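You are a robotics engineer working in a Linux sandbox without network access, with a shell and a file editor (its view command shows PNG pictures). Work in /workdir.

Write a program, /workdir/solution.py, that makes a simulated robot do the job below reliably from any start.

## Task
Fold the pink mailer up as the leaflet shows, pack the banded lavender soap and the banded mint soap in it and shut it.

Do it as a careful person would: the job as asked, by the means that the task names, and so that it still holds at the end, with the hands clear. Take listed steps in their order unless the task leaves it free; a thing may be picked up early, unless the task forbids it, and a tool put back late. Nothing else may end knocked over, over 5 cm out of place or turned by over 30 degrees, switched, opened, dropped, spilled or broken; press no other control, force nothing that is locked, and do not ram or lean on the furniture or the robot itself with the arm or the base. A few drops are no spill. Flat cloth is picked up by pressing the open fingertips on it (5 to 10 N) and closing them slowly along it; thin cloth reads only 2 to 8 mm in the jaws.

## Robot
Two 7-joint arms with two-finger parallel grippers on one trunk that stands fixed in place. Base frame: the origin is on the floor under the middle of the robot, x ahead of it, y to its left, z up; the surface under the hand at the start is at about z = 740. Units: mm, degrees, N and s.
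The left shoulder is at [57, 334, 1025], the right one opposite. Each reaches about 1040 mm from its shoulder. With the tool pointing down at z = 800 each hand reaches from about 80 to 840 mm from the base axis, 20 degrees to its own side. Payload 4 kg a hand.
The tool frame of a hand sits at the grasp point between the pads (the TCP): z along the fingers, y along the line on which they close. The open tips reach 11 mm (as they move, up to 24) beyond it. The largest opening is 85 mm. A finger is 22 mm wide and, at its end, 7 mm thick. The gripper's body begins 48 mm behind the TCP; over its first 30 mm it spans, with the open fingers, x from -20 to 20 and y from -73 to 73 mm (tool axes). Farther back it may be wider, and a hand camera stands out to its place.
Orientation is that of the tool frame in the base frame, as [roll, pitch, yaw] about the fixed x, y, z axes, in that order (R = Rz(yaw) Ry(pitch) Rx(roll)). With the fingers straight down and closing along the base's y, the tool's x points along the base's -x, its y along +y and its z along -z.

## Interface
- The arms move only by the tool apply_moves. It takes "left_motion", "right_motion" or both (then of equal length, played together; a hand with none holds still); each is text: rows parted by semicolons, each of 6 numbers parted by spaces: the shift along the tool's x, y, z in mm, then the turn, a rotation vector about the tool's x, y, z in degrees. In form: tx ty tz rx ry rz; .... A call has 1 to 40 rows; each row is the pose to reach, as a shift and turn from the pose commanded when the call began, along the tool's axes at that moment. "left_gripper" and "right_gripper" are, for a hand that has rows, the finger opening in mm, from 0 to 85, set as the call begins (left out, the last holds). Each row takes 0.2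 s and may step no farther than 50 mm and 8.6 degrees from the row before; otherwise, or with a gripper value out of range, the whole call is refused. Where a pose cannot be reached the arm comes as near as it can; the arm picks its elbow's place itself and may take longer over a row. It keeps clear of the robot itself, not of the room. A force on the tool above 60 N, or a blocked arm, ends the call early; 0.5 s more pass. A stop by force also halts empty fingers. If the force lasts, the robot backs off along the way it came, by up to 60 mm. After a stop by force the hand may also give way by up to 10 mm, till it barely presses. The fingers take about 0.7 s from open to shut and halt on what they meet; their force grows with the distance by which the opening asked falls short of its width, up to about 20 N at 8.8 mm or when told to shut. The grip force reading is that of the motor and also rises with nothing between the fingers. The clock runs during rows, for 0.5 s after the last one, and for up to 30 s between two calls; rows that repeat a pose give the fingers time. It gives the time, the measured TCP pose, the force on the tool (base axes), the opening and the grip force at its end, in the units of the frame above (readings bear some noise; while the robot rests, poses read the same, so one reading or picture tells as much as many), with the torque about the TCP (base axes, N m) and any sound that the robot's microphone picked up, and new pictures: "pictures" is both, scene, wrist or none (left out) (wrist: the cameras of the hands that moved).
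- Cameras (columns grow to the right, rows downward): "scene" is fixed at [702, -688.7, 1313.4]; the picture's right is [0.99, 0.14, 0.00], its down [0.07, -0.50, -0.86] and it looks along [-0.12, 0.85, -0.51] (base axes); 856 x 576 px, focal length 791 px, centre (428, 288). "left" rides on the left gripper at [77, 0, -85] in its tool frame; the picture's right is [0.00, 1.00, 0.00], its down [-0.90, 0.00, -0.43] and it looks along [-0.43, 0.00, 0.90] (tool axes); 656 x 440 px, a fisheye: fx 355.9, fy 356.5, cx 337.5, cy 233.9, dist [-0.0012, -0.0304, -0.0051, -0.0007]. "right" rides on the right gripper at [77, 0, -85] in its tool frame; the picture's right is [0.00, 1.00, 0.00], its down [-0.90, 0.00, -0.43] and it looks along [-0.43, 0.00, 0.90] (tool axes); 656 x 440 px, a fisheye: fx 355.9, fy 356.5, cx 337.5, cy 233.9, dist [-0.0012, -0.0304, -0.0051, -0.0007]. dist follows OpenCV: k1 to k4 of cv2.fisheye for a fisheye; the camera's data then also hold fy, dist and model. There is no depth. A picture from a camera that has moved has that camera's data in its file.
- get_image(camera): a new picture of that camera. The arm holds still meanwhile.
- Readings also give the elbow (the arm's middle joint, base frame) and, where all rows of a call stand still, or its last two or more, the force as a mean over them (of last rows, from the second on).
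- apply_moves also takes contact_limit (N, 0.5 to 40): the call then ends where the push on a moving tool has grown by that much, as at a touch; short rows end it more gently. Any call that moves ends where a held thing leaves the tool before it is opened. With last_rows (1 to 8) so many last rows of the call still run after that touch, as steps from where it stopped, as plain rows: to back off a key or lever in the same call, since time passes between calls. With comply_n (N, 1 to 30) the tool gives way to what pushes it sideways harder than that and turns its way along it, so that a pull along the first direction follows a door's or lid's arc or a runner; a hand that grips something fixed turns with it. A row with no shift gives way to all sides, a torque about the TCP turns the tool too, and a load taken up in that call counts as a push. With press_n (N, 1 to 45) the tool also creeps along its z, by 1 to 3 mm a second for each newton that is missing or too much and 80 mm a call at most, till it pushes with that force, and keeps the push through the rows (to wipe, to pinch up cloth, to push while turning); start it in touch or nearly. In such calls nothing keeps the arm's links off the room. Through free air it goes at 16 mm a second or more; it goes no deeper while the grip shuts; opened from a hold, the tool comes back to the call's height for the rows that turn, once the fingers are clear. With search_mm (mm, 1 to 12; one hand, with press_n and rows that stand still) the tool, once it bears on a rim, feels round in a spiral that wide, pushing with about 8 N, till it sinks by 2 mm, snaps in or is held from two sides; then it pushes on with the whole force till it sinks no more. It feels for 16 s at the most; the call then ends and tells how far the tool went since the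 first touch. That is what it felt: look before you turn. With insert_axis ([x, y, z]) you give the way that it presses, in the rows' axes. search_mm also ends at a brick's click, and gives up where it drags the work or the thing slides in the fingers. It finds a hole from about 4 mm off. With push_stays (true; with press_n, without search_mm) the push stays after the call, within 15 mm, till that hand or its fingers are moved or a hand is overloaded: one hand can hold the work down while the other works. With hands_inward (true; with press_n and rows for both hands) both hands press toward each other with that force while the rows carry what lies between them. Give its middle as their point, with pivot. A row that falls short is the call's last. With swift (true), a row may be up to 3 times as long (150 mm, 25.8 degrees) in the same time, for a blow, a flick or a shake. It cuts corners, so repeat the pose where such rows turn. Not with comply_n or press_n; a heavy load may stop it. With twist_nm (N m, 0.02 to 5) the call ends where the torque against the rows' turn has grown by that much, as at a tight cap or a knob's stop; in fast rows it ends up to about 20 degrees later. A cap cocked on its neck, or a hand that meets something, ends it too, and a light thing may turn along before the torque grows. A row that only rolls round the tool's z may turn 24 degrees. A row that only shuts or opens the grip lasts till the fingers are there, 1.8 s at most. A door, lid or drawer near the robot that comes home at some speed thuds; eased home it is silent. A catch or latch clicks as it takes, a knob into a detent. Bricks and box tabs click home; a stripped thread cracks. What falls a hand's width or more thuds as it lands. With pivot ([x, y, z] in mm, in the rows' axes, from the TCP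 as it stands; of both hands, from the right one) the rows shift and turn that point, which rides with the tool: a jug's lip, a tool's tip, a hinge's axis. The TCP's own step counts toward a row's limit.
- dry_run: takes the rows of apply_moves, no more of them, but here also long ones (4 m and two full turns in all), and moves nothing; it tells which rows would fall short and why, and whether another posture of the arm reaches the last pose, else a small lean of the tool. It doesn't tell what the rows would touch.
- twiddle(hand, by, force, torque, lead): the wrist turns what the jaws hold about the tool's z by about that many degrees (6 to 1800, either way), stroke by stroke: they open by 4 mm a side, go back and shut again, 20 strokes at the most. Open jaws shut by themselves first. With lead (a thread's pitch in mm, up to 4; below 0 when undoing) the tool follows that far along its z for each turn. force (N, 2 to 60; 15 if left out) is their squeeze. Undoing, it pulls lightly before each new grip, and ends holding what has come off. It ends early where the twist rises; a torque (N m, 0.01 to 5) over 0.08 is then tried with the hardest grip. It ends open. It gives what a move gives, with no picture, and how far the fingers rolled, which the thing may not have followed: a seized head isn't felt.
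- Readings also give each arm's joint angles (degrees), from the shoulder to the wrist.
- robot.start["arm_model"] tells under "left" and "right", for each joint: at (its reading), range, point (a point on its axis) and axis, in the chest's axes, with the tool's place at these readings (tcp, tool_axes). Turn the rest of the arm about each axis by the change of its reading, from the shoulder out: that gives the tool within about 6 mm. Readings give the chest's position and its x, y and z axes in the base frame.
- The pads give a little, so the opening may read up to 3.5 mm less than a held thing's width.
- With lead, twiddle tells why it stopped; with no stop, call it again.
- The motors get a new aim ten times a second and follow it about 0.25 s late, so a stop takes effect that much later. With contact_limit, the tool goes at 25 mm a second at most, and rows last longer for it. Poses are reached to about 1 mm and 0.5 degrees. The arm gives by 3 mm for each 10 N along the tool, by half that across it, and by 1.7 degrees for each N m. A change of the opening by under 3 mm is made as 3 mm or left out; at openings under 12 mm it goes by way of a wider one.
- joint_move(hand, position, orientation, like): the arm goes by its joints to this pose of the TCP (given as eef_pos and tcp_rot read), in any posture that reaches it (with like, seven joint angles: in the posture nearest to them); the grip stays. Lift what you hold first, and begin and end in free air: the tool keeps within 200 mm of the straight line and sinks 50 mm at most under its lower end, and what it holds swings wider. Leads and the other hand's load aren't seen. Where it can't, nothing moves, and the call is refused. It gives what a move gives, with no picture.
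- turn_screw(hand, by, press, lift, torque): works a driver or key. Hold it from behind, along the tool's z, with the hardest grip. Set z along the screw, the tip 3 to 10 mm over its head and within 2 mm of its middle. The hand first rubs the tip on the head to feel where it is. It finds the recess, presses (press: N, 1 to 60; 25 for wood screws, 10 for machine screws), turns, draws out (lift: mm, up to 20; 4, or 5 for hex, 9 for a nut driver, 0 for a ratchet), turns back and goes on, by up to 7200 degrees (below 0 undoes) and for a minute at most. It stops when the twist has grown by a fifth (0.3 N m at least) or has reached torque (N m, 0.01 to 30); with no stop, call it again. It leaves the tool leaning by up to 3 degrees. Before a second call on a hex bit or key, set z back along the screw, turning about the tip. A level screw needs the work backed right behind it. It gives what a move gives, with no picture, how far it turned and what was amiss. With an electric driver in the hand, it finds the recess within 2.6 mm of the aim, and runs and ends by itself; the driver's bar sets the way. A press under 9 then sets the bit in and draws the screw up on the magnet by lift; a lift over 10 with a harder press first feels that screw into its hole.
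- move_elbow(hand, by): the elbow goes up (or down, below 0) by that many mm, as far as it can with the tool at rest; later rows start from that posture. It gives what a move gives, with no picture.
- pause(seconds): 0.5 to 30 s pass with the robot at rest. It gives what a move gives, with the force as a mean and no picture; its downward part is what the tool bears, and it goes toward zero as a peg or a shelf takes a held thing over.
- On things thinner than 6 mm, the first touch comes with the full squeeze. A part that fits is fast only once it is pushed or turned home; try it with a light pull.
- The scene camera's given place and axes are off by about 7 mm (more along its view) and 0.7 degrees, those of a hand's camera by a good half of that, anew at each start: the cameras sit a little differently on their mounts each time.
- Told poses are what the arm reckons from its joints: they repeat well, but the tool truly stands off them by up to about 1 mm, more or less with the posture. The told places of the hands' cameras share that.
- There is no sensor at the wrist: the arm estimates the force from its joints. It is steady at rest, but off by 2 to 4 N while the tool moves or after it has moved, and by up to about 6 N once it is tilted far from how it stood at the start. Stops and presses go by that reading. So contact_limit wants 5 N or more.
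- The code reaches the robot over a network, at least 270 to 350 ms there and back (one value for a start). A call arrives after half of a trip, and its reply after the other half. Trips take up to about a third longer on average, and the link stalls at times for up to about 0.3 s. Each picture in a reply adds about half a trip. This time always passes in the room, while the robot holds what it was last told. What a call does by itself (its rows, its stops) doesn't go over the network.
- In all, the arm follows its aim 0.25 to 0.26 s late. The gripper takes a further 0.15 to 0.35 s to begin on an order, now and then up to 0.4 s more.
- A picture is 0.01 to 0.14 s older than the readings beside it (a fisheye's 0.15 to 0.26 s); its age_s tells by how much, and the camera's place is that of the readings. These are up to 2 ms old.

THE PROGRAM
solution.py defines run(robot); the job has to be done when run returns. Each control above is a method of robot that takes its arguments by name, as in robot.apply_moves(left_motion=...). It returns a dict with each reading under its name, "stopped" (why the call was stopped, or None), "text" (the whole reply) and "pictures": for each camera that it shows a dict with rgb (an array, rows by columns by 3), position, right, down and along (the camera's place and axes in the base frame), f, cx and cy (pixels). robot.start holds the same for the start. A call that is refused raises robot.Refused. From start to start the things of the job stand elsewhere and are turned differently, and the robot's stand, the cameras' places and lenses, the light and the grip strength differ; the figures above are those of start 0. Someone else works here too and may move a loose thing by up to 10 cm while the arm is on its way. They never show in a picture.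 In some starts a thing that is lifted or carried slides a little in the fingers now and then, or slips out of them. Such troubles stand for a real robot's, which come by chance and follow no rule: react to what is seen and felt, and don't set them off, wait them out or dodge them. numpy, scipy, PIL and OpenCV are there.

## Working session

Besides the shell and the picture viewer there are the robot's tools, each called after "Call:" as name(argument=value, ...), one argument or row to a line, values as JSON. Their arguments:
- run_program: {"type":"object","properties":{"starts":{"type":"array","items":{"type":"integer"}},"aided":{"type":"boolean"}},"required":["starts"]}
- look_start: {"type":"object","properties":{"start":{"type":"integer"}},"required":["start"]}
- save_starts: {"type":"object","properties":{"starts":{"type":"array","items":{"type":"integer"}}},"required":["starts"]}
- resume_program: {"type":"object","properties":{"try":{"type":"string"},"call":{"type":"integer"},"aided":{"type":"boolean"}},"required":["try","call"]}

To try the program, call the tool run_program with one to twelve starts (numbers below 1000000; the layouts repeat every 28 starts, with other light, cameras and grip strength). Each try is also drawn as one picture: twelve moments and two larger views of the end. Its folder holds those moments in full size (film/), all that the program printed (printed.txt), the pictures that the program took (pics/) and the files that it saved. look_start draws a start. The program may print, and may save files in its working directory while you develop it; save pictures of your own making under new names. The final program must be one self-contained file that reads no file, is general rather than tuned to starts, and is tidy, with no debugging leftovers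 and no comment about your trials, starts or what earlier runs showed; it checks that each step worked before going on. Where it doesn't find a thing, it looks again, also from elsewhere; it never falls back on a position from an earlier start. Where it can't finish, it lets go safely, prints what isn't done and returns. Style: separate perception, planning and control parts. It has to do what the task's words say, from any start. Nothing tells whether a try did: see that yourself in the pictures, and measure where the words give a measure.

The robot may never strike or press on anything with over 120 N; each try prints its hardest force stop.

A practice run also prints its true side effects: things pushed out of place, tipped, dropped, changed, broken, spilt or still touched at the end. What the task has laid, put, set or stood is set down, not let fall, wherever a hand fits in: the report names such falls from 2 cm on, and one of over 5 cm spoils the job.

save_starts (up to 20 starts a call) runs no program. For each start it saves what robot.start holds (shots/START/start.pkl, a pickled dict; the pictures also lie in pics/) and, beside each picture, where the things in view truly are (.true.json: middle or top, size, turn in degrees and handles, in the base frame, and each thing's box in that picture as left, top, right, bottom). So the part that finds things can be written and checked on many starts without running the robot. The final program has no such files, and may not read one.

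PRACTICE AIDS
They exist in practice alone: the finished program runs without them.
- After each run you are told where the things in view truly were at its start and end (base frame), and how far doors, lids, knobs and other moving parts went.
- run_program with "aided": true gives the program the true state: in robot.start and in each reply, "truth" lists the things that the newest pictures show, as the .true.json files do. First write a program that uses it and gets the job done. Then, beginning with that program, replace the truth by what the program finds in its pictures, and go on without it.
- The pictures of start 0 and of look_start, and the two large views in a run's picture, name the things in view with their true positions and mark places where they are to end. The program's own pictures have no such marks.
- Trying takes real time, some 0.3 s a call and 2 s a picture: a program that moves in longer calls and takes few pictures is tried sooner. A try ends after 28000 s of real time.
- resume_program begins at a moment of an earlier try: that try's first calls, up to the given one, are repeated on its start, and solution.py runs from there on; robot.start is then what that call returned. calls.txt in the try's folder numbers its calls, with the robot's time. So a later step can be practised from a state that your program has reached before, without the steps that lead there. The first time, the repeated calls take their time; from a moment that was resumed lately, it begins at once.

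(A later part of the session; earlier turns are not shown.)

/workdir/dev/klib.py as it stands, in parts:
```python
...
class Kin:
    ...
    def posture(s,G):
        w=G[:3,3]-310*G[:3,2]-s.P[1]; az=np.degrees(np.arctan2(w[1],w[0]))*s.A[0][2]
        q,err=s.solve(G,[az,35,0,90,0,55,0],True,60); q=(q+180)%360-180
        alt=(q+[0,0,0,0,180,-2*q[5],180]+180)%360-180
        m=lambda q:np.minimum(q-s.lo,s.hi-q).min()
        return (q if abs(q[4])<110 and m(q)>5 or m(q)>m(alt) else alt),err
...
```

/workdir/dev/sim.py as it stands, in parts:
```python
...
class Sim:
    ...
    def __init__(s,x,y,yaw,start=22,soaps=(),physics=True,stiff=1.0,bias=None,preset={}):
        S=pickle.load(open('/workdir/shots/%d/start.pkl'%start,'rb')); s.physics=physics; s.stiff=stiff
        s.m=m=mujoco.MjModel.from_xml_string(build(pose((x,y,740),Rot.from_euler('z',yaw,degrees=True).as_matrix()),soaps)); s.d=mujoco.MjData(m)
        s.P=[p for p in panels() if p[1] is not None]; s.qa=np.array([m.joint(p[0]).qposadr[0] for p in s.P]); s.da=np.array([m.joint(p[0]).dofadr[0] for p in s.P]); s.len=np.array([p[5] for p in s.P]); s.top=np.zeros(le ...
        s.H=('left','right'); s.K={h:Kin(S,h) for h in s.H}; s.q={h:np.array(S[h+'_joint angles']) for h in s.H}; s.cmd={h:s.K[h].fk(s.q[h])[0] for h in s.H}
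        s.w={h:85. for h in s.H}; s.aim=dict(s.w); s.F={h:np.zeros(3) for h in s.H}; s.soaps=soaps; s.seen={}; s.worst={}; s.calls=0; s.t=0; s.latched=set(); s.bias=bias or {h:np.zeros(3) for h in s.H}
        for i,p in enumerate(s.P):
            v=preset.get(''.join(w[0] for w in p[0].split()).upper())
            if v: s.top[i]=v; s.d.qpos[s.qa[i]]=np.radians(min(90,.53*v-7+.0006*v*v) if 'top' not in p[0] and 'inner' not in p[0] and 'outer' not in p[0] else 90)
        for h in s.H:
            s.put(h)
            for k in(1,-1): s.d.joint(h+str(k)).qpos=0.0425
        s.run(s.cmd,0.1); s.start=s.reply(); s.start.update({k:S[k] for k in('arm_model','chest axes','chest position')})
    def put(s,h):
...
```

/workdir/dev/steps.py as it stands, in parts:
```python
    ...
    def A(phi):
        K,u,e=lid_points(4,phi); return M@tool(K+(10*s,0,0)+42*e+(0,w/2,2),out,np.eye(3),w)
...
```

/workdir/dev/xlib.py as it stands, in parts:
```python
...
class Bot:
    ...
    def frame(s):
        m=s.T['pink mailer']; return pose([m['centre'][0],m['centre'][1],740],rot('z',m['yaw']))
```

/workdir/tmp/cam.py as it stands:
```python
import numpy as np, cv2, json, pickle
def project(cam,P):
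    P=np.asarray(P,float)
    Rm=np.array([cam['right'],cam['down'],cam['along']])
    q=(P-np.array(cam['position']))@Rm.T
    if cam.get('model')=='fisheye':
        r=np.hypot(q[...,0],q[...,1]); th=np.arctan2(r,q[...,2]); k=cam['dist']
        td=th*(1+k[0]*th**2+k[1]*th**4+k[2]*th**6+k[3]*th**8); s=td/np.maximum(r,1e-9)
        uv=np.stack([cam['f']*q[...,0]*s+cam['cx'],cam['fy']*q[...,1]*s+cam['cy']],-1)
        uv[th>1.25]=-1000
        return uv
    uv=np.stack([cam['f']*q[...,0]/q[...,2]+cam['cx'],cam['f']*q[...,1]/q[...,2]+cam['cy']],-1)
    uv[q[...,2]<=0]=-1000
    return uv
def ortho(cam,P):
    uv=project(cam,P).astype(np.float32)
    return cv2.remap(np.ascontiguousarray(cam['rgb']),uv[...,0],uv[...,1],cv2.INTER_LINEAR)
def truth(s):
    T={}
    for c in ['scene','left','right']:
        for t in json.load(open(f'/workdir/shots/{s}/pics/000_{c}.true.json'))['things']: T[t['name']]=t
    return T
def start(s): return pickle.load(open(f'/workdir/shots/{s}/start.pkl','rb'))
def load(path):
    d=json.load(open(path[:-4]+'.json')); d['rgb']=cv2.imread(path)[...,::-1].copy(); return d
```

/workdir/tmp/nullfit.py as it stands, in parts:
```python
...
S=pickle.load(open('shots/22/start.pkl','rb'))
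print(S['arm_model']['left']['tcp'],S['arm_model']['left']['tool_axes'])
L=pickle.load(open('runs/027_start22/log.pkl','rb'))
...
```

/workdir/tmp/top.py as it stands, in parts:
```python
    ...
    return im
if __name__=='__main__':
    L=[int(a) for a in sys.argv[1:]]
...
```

```bash
cd /workdir; mkdir -p src; cat > src/00_head.py <<'E'
"""Folds the pink mailer, packs the two banded soaps in it and shuts it.

Parts: geometry (frames, the card and the hand), perception (pictures to poses and angles),
planning (hand paths, arm postures, the place to work at), control (calls to the robot), the job.
Units are mm, degrees, N and s. The mailer's frame lies on the table under the middle of its base,
with x to the right and y toward the lid.
"""
from dataclasses import dataclass

import cv2
import numpy as np
from scipy import ndimage
from scipy.optimize import least_squares
from scipy.spatial.transform import Rotation

# ======================================================================================== geometry

TABLE_Z = 740.0
HANDS = ('left', 'right')
SIDE = {'left': -1, 'right': 1}
OTHER = {'left': 'right', 'right': 'left'}
OUTWARD = {'left': 180, 'right': 0}
UPRIGHT = np.eye(3)


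def sin(degrees):
    return np.sin(np.radians(degrees))


def cos(degrees):
    return np.cos(np.radians(degrees))


def wrap(degrees, period=360):
    return (degrees + period / 2) % period - period / 2


def bearing(vector):
    vector = np.asarray(vector)
    return np.degrees(np.arctan2(vector[..., 1], vector[..., 0]))


def rot(axis, degrees):
    return Rotation.from_euler(axis, degrees, degrees=True).as_matrix()


def from_rotvec(degrees):
    return Rotation.from_rotvec(degrees, degrees=True).as_matrix()


def to_rotvec(matrix):
    return Rotation.from_matrix(matrix).as_rotvec(degrees=True)


def leaning(toward, degrees):
    """Rotation that tips the vertical toward a bearing."""
    return from_rotvec(np.array([-sin(toward), cos(toward), 0]) * degrees)


def pose(position=(0, 0, 0), rotation=UPRIGHT):
    result = np.eye(4)
    result[:3, :3], result[:3, 3] = rotation, position
    return result


def on_table(x, y, yaw):
    return pose((x, y, TABLE_Z), rot('z', yaw))


def place_of(frame):
    return np.array([frame[0, 3], frame[1, 3], bearing(frame[:, 0])])


def inverse(frame):
    return pose(-frame[:3, :3].T @ frame[:3, 3], frame[:3, :3].T)


def apply(frame, points):
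    return np.asarray(points, float) @ frame[:3, :3].T + frame[:3, 3]


def shifted(frame, x=0.0, y=0.0, z=0.0):
    return pose((x, y, z)) @ frame


def raised(frame, height):
    return shifted(frame, z=height)


def backed(frame, distance):
    """The tool pose drawn back along its fingers."""
    return frame @ pose((0, 0, -distance))


def between(first, last, share):
    turn = to_rotvec(first[:3, :3].T @ last[:3, :3])
    return pose(first[:3, 3] * (1 - share) + last[:3, 3] * share, first[:3, :3] @ from_rotvec(turn * share))


def subdivide(first, poses, step, turn):
    """The poses that follow the first one, with more put in so that no step is too long."""
    result = []
    for last in poses:
        change = inverse(first) @ last
        parts = max(1, np.linalg.norm(change[:3, 3]) / step, np.linalg.norm(to_rotvec(change[:3, :3])) / turn)
        parts = int(np.ceil(parts - 1e-6))
        result += [between(first, last, (i + 1) / parts) for i in range(parts)]
        first = last
    return result

E
cat > src/30_arm.py <<'E'

class Arm:
    """Kinematics of one arm. Every method takes many postures at once."""

    LEVER = 300.0  # mm that count as much as one radian

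    def __init__(self, start, hand):
        model = start['arm_model'][hand]
        chest = pose(start['chest position'], np.array(start['chest axes']).T)
        self.reading = np.array(model['at'])
        self.low, self.high = np.array(model['range']).T
        self.points = apply(chest, model['point'])
        self.axes = np.array(model['axis']) @ chest[:3, :3].T
        self.axes /= np.linalg.norm(self.axes, axis=1, keepdims=True)
        self.cross = np.cross(np.eye(3), self.axes[:, None])
        self.tool = chest @ pose(model['tcp'], from_rotvec(to_rotvec(np.array(model['tool_axes']).T)))
        straight, points, _ = self.forward(np.zeros((1, 7)))
        self.straight_tool = straight[0, :3, :3]
        self.shoulder = np.r_[points[0, 0, :2], points[0, 1, 2]]
        self.upper, self.fore, self.hand = np.diff(np.r_[points[0, [1, 3, 5], 2], straight[0, 2, 3]])

    def forward(self, joints):
        """Tool poses, joint points and joint axes."""
        count = len(joints)
        change = np.radians(joints - self.reading)[..., None, None]
        turns = np.eye(3) + np.sin(change) * self.cross + (1 - np.cos(change)) * (self.cross @ self.cross)
        rotation, point = np.tile(np.eye(3), (count, 1, 1)), np.tile(self.points[0], (count, 1))
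        points, axes = np.empty((count, 7, 3)), np.empty((count, 7, 3))
        links = np.diff(np.vstack([self.points, self.tool[:3, 3]]), axis=0)
        for i in range(7):
            points[:, i], axes[:, i] = point, rotation @ self.axes[i]
            rotation = rotation @ turns[:, i]
            point = point + rotation @ links[i]
        tool = np.tile(np.eye(4), (count, 1, 1))
        tool[:, :3, :3], tool[:, :3, 3] = rotation @ self.tool[:3, :3], point
        return tool, points, axes

    def solve(self, joints, goals, rounds, keep_elbow=False):
        """Least joint motion to the goals. Gives the joints and by how much they fall short."""
        for i in range(rounds + 1):
            tool, points, axes = self.forward(joints)
            turn = np.cross(tool[:, :3, :3], goals[..., :3, :3], axis=-2).sum(-1) / 2
            error = np.hstack([goals[..., :3, 3] - tool[:, :3, 3], turn * self.LEVER])
            if i == rounds:
                return joints, np.linalg.norm(error, axis=1)
            jacobian = np.concatenate([np.cross(axes, tool[:, None, :3, 3] - points), axes * self.LEVER], 2)
            if keep_elbow:
                jacobian[:, 2] = 0
            normal = jacobian.transpose(0, 2, 1) @ jacobian + 100 * np.eye(6)
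            change = np.degrees(jacobian @ np.linalg.solve(normal, error[..., None]))[..., 0]
            joints = joints + change / np.maximum(1, np.abs(change).max(1, keepdims=True) / 20)

    def postures(self, goals, rolls):
        """For each goal, the postures with the given rolls of the upper arm and either bend of the wrist."""
        count = len(goals)
        goals = np.repeat(goals, 2 * len(rolls), axis=0)
        roll, bend = np.tile(np.repeat(rolls, 2), count), np.tile([1, -1], count * len(rolls))
        wrist = goals[:, :3, 3] - self.hand * goals[:, :3, 2] - self.shoulder
        span = np.linalg.norm(wrist, axis=1)
        elbow = (span ** 2 - self.upper ** 2 - self.fore ** 2) / (2 * self.upper * self.fore)
        elbow = np.degrees(np.arccos(np.clip(elbow, -0.9, 0.98)))
        x, y, z = self.fore * sin(elbow) * cos(roll), self.fore * sin(elbow) * sin(roll), self.upper + self.fore * cos(elbow)
        lift = np.degrees(np.arccos(np.clip(wrist[:, 2] / np.hypot(x, z), -1, 1)) - np.arctan2(x, z))
        swing = bearing(wrist) - np.degrees(np.arctan2(y, x * cos(lift) + z * sin(lift)))
        forearm = rot('ZYZ', np.c_[swing, lift, roll]) @ rot('y', elbow[:, None])
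        rest = forearm.transpose(0, 2, 1) @ goals[:, :3, :3] @ self.straight_tool.T
        joints = np.c_[swing * self.axes[0, 2], lift, roll, elbow, bearing(rest[:, :, 2] * bend[:, None]),
                       bend * np.degrees(np.arccos(np.clip(rest[:, 2, 2], -1, 1))),
                       bearing(rest[:, 2] * bend[:, None] * (-1, 1, 1))]
        joints, short = self.solve(joints, goals, 4, keep_elbow=True)
        return wrap(joints), short

    def follow(self, joints, path):
        """Joints along paths (one per posture), as the robot moves them, and the worst shortfall."""
        course, worst = [], 0
        for i in range(path.shape[1]):
            joints, short = self.solve(joints, path[:, i], 2)
            course.append(joints)
            worst = np.maximum(worst, short)
        return np.stack(course, 1), worst

    def margin(self, joints):
        """Degrees left to the nearest joint limit, or to the wrist's singular posture."""
        limits = np.minimum(joints - self.low, self.high - joints)
        limits[..., 3] = np.minimum(limits[..., 3], joints[..., 3] - 15)
        singular = np.hypot(joints[..., 5], 0.4 * wrap(joints[..., 4] - 90, 180))
        return np.minimum(limits.min(-1), singular - 4)

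E
cat > tmp/k1.py <<'E'
import pickle,time
exec(open('/workdir/src/00_head.py').read()); exec(open('/workdir/src/30_arm.py').read())
np.set_printoptions(precision=0,suppress=True,linewidth=200)
S=pickle.load(open('/workdir/shots/22/start.pkl','rb')); A={h:Arm(S,h) for h in HANDS}
DOWN=np.diag([-1.,1,-1])
def reach(w): y=37-(85-w)/2; return 11+np.sqrt(57.5**2-y*y)-44
def tool(p,cam,lean=np.eye(3),w=0,off=(0,0,0)): return pose(p,lean@rot('z',cam-180)@DOWN)@pose(-np.array(off,float)-(0,0,reach(w)))
def best(h,M,path):
    P=np.array([M@p for p in [path[0]]+subdivide(path[0],path[1:],50,12)]); a=A[h]
    q,e=a.postures(P[:1],np.arange(-75,76,15.)); C,w=a.follow(q,np.repeat(P[None],len(q),0))
    T,pts,_=a.forward(C.reshape(-1,7)); pole=np.hypot(*np.stack([pts[:,3]*t+pts[:,5]*(1-t) for t in(0,.3,.6,1)]).transpose(2,0,1)[:2]).min(0).reshape(len(q),-1).min(1)
    m=np.minimum(a.margin(C).min(1),(pole-120)/2)-np.maximum(0,w-1.5)*5; i=m.argmax(); return m[i],C[i]
if __name__=='__main__':
    print(A['left'].upper,A['left'].fore,A['left'].hand,A['left'].shoulder)
    def lid_points(lam,phi):
        u=np.array([0,-sin(lam),cos(lam)]); e=np.array([0,-sin(lam+phi),cos(lam+phi)]); return np.array([0,54,66.5])+104.5*u,u,e
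    for x,y in((420,0),(470,0),(510,30),(550,0),(510,-100),(510,150)):
      M=on_table(x,y,-90); print(x,y)
      for cam in(180,0):
        o='  cam %3d'%cam
        for g in(-30,-15,0,15,30,45,60):
            def P(lam,phi,d=14): K,u,e=lid_points(lam,phi); return tool(K+d*e,cam,rot('x',lam+phi)@leaning(180,g),3)
            m,C=best('left',M,[backed(P(0,0),70)]+[P(-8*k,88*k) for k in np.linspace(0,1,8)])
            def Q(lam,l): K,u,e=lid_points(lam,110); return tool(K+20*e-8*u,cam,rot('x',l)@leaning(180,g),48)
            m2,C=best('left',M,[Q(l,l*.62) for l in np.linspace(0,64,8)]+[Q(70,0),Q(90,0)])
            o+=' | g%d %3.0f %3.0f'%(g,m,m2)
        print(o)
E
time python3 tmp/k1.py
```

```text
420.7697852919564 314.41978877810266 309.5000557812393 [  60.  330. 1025.]
420 0
  cam 180 | g-30  -4  19 | g-15  12  29 | g0  13  21 | g15 -19   6 | g30  -5  -4 | g45  -4  -7 | g60   6  -0
  cam   0 | g-30  -4  18 | g-15  12  32 | g0  13  22 | g15 -19   6 | g30  -5  -4 | g45  -4  -7 | g60   6  -0
470 0
  cam 180 | g-30 -87  14 | g-15  10  27 | g0  22  25 | g15   8  11 | g30   2   3 | g45   4   2 | g60  15   8
  cam   0 | g-30 -88  14 | g-15  10  29 | g0  22  25 | g15   8  11 | g30   2   3 | g45   4   2 | g60  14   8
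510 30
  cam 180 | g-30 -107  16 | g-15   9  28 | g0  20  24 | g15   8  11 | g30   4   6 | g45  10   7 | g60  21  15
  cam   0 | g-30 -108  16 | g-15   8  31 | g0  20  24 | g15   8  11 | g30   4   6 | g45  10   7 | g60  21  15
550 0
  cam 180 | g-30 -327 -101 | g-15 -116  20 | g0  14  30 | g15  17  20 | g30  14  15 | g45  18  16 | g60  28  23
  cam   0 | g-30 -328 -101 | g-15 -117  22 | g0  14  30 | g15  17  20 | g30  14  15 | g45  18  16 | g60  28  23
510 -100
  cam 180 | g-30 -550 -240 | g-15 -284  -6 | g0  -0  30 | g15  26  31 | g30  19  20 | g45  19  17 | g60  26  21
  cam   0 | g-30 -551 -240 | g-15 -285  -7 | g0  -1  30 | g15  27  32 | g30  19  20 | g45  19  17 | g60  26  21
510 150
  cam 180 | g-30  11  29 | g-15  15  19 | g0   2   8 | g15 -12  -1 | g30  -1  -0 | g45   9   7 | g60  24  18
  cam   0 | g-30  11  31 | g-15  15  19 | g0   2   8 | g15 -12  -1 | g30  -1  -0 | g45   9   7 | g60  24  18
real	0m2.040s
user	0m1.915s
sys	0m0.144s
```

```bash
cd /workdir; cat tmp/top.py | head -40; python3 - <<'E'
import sys; sys.path.insert(0,'/workdir/tmp')
from cam import *
ims=[]
for s in (24,19,21,26):
    S=start(s)
    ims.append(np.hstack([cv2.resize(S['pictures'][c]['rgb'][...,::-1],(520,350),interpolation=cv2.INTER_AREA) for c in('scene','left','right')]))
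cv2.imwrite('/workdir/tmp/a.png',np.vstack(ims))
E
```

```text
import sys; sys.path.insert(0,'/workdir/tmp')
from cam import *
def top(s,k=4.5):
    S=start(s); c=dict(S['pictures']['scene']); T=truth(s)
    m=T['pink mailer']; y0=int(round(m['centre'][1]/100)*100*0.6)
    xs=np.arange(1150,0,-k); ys=np.arange(y0+650,y0-650,-k)
    P=np.stack(np.broadcast_arrays(xs[:,None],ys[None,:],740.),-1)
    im=ortho(c,P).astype(float)
    im=np.clip(im*1.5,0,255).astype(np.uint8)[...,::-1].copy()
    px=lambda x,y:(int((ys[0]-y)/k),int((xs[0]-x)/k))
    for x in range(200,1100,200): cv2.line(im,px(x,ys[0]),px(x,ys[-1]),(120,120,120),1)
    for y in range(-1200,1200,200): cv2.line(im,px(xs[0],y),px(xs[-1],y),(255,255,255) if y==0 else (120,120,120),1)
    for n,t in T.items():
        if n.startswith('pink mailer '): continue
        a=np.radians(t['yaw']); R=np.array([[np.cos(a),-np.sin(a)],[np.sin(a),np.cos(a)]])
        q=np.array([[1,1],[1,-1],[-1,-1],[-1,1]])*np.array(t['size'][:2])/2@R.T+t['centre'][:2]
        cv2.polylines(im,[np.array([px(*p) for p in q])],True,(0,255,255),1)
    cv2.putText(im,'%d: %d,%d y%d'%(s,*m['centre'][:2],m['yaw']),(2,14),0,0.45,(0,255,0),1)
    return im
if __name__=='__main__':
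    L=[int(a) for a in sys.argv[1:]]
    ims=[top(s) for s in L]; ims+=[0*ims[0]]*(-len(ims)%5)
    cv2.imwrite('/workdir/tmp/a.png',np.vstack([np.hstack(ims[i:i+5]) for i in range(0,len(ims),5)]))
```

View /workdir/tmp/a.png

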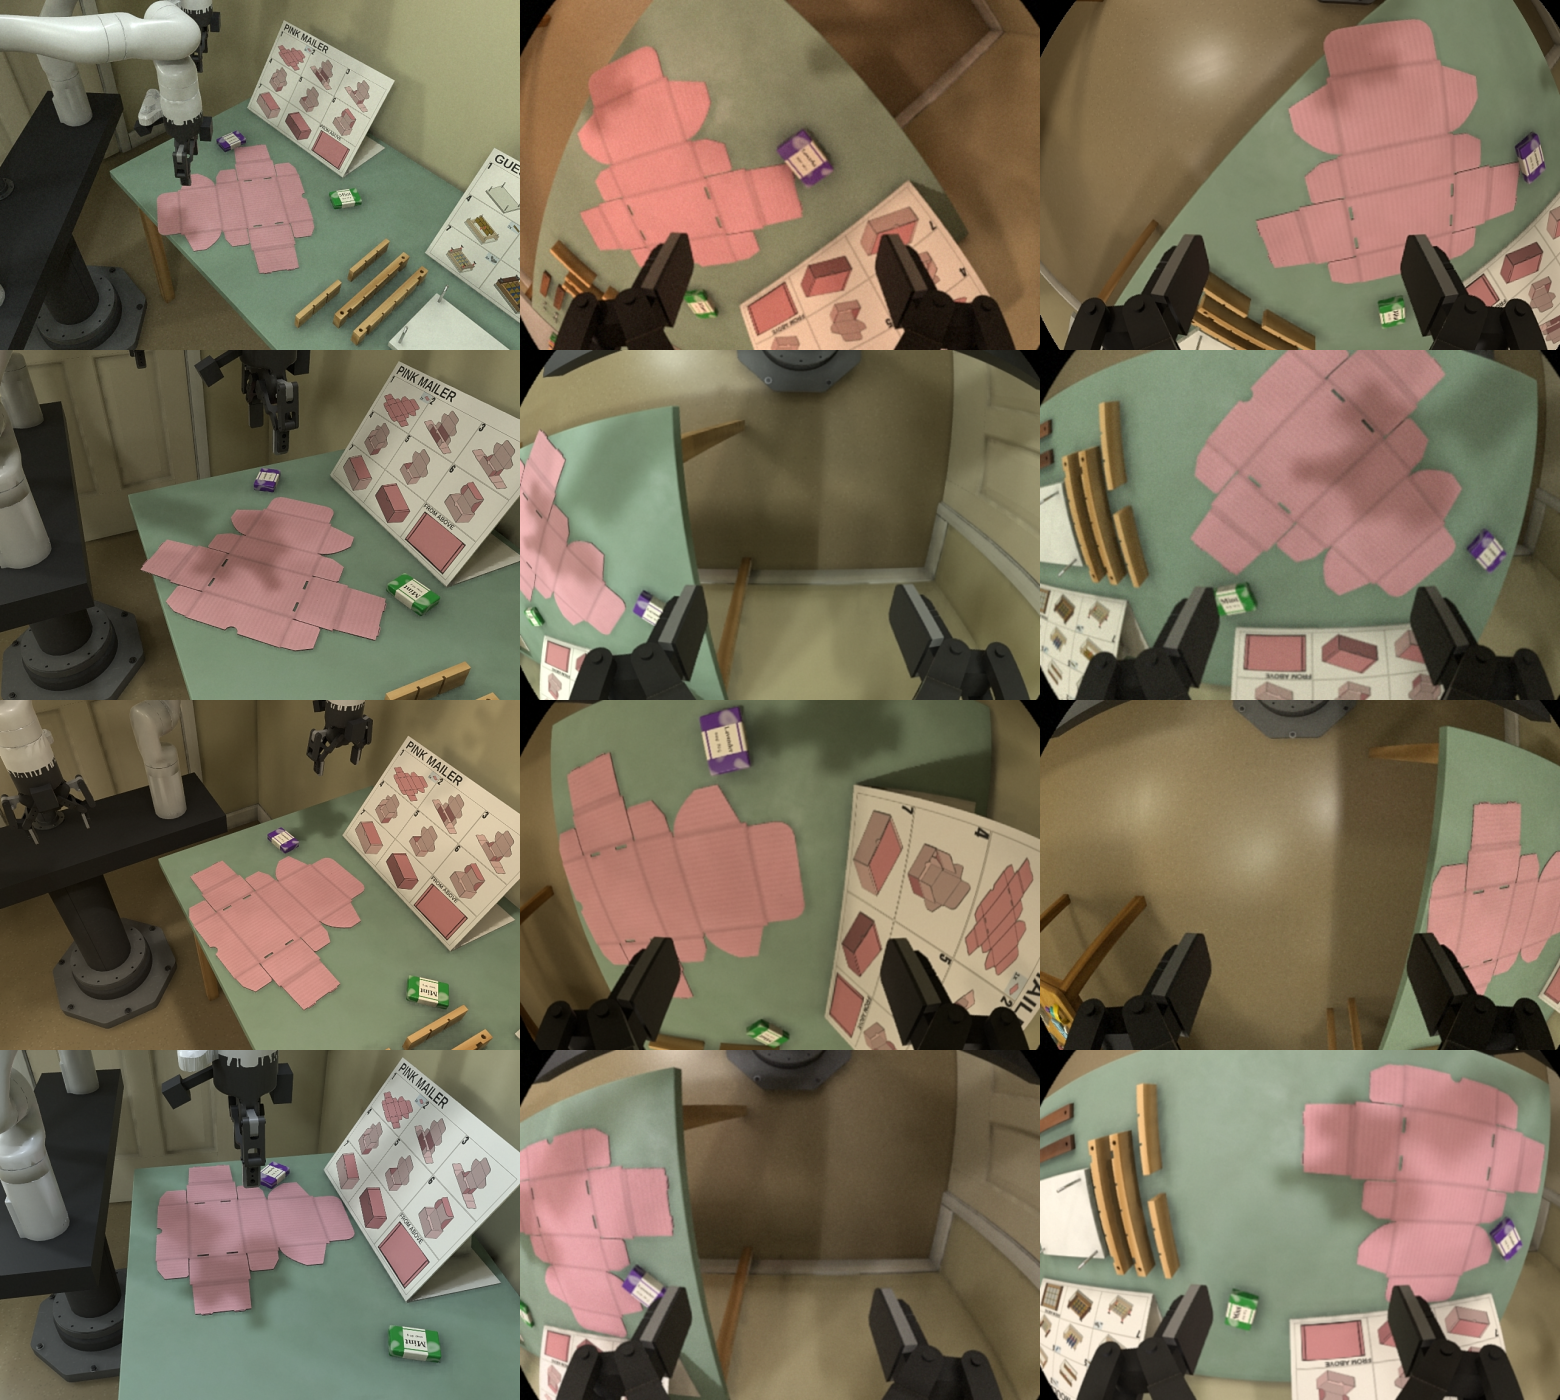

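```bash
cd /workdir; python3 - <<'E'
import pickle,glob
L=pickle.load(open('runs/028_start22/log.pkl','rb'))
print([o['left_force'] for c,r,o in L[-9:]])
seen=set()
for f in sorted(glob.glob('runs/*/log.pkl')):
    for c,r,o in pickle.load(open(f,'rb')):
        for l in o['text'].split('\n'):
            if not l.startswith(('left_','right_','chest','time_s','left joints','right joints')):
                k=''.join(ch for ch in l if not ch.isdigit())[:40]
                if k not in seen: seen.add(k); print(f[5:8],repr(o['stopped']),'|',l[:300])
L=pickle.load(open('runs/029_start22/log.pkl','rb')); print([ (k,v) for k,v in L[1][2].items() if k not in('truth','text')])
S=pickle.load(open('shots/22/start.pkl','rb')); print(S.keys(), {k:v for k,v in S['pictures']['left'].items() if k!='rgb'})
E
```

```text
[[-0.9, -0.3, 6.3], [-1.1, -1.8, 6.8], [-0.8, 0.3, 1.6], [-1.5, 1.7, 1.1], [-0.5, 2.2, 0.6], [-0.1, 2.3, 0.5], [-0.1, 2.3, 0.5], [-0.4, -1.1, 0.9], [-0.3, -1.0, -0.2]]
008 None | right hand out of reach, approached as far as the arm can: row 4 (row 4: joint 4 at its end (1 is at the shoulder); short by 8.0 mm and 9.0 degrees)
013 'stopped in row 5 (right hand): the held thing left the tool; the commanded pose is now the measured one' | stopped in row 5 (right hand): the held thing left the tool; the commanded pose is now the measured one
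015 'stopped in row 2 (left hand): the held thing left the tool; the commanded pose is now the measured one' | stopped in row 2 (left hand): the held thing left the tool; the commanded pose is now the measured one
022 'stopped in row 6 (left hand): the force on the tool passed its limit at 60 N (the readings are from after the stop); the commanded pose is now the measured one' | stops so far: 1, the hardest at 60 N
022 'stopped in row 6 (left hand): the force on the tool passed its limit at 60 N (the readings are from after the stop); the commanded pose is now the measured one' | stopped in row 6 (left hand): the force on the tool passed its limit at 60 N (the readings are from after the stop); the commanded pose is now the measured one
023 'stopped in row 2 (right hand): the force on the tool passed its limit at 60 N (the readings are from after the stop); the commanded pose is now the measured one' | stopped in row 2 (right hand): the force on the tool passed its limit at 60 N (the readings are from after the stop); the commanded pose is now the measured one
029 None | heard: click, click
[('stopped', None), ('time_s', 361.3), ('left_eef_pos', [456.8, 64.1, 777.8]), ('left_tcp_rot', [179.8, 18.1, 90.0]), ('left_force', [0.4, -1.1, -0.3]), ('left_torque', [0.02, -0.45, 0.11]), ('left_grip_width', 3.0), ('left_grasp_force', 30.4), ('left_joint angles', [18.7, 40.9, -6.4, 109.3, -29.8, 25.4, -86.8]), ('left_elbow', [321.8, 246.9, 1342.9]), ('right_eef_pos', [500.7, -53.7, 833.4]), ('right_tcp_rot', [-179.8, -14.9, -0.3]), ('right_force', [-2.0, -0.7, 6.0]), ('right_torque', [0.15, 0.02, 0.08]), ('right_grip_width', 0.0), ('right_grasp_force', 25.4), ('right_joint angles', [60.4, 39.0, 35.3, 103.6, -25.3, 32.3, -13.9]), ('right_elbow', [198.2, -100.0, 1349.0]), ("right joints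 allow a turn about the tool's z of", [200.0, -260.0]), ('chest position', [-0.1, 0.0, 1024.9]), ('chest axes', [[1.0, 0.0, 0.0001], [0.0, 1.0, 0.0], [-0.0001, 0.0, 1.0]]), ('heard', 'click, click')]
dict_keys(['stopped', 'text', 'time_s', 'left_eef_pos', 'left_tcp_rot', 'left_force', 'left_torque', 'left_grip_width', 'left_grasp_force', 'left_joint angles', 'left_elbow', 'right_eef_pos', 'right_tcp_rot', 'right_force', 'right_torque', 'right_grip_width', 'right_grasp_force', 'right_joint angles', 'right_elbow', 'chest position', 'chest axes', 'pictures', 'arm_model']) {'position': array([ 392.8,  272.9, 1140.3]), 'right': array([0.    , 1.    , 0.0013]), 'down': array([ 9.029e-01, -6.000e-04,  4.298e-01]), 'along': array([ 0.4298,  0.0011, -0.9029]), 'f': 355.9, 'cx': 337.5, 'cy': 233.9, 'fy': 356.5, 'dist': array([-0.0012, -0.0304, -0.0051, -0.0007]), 'model': 'fisheye', 'age_s': 0.201}
```

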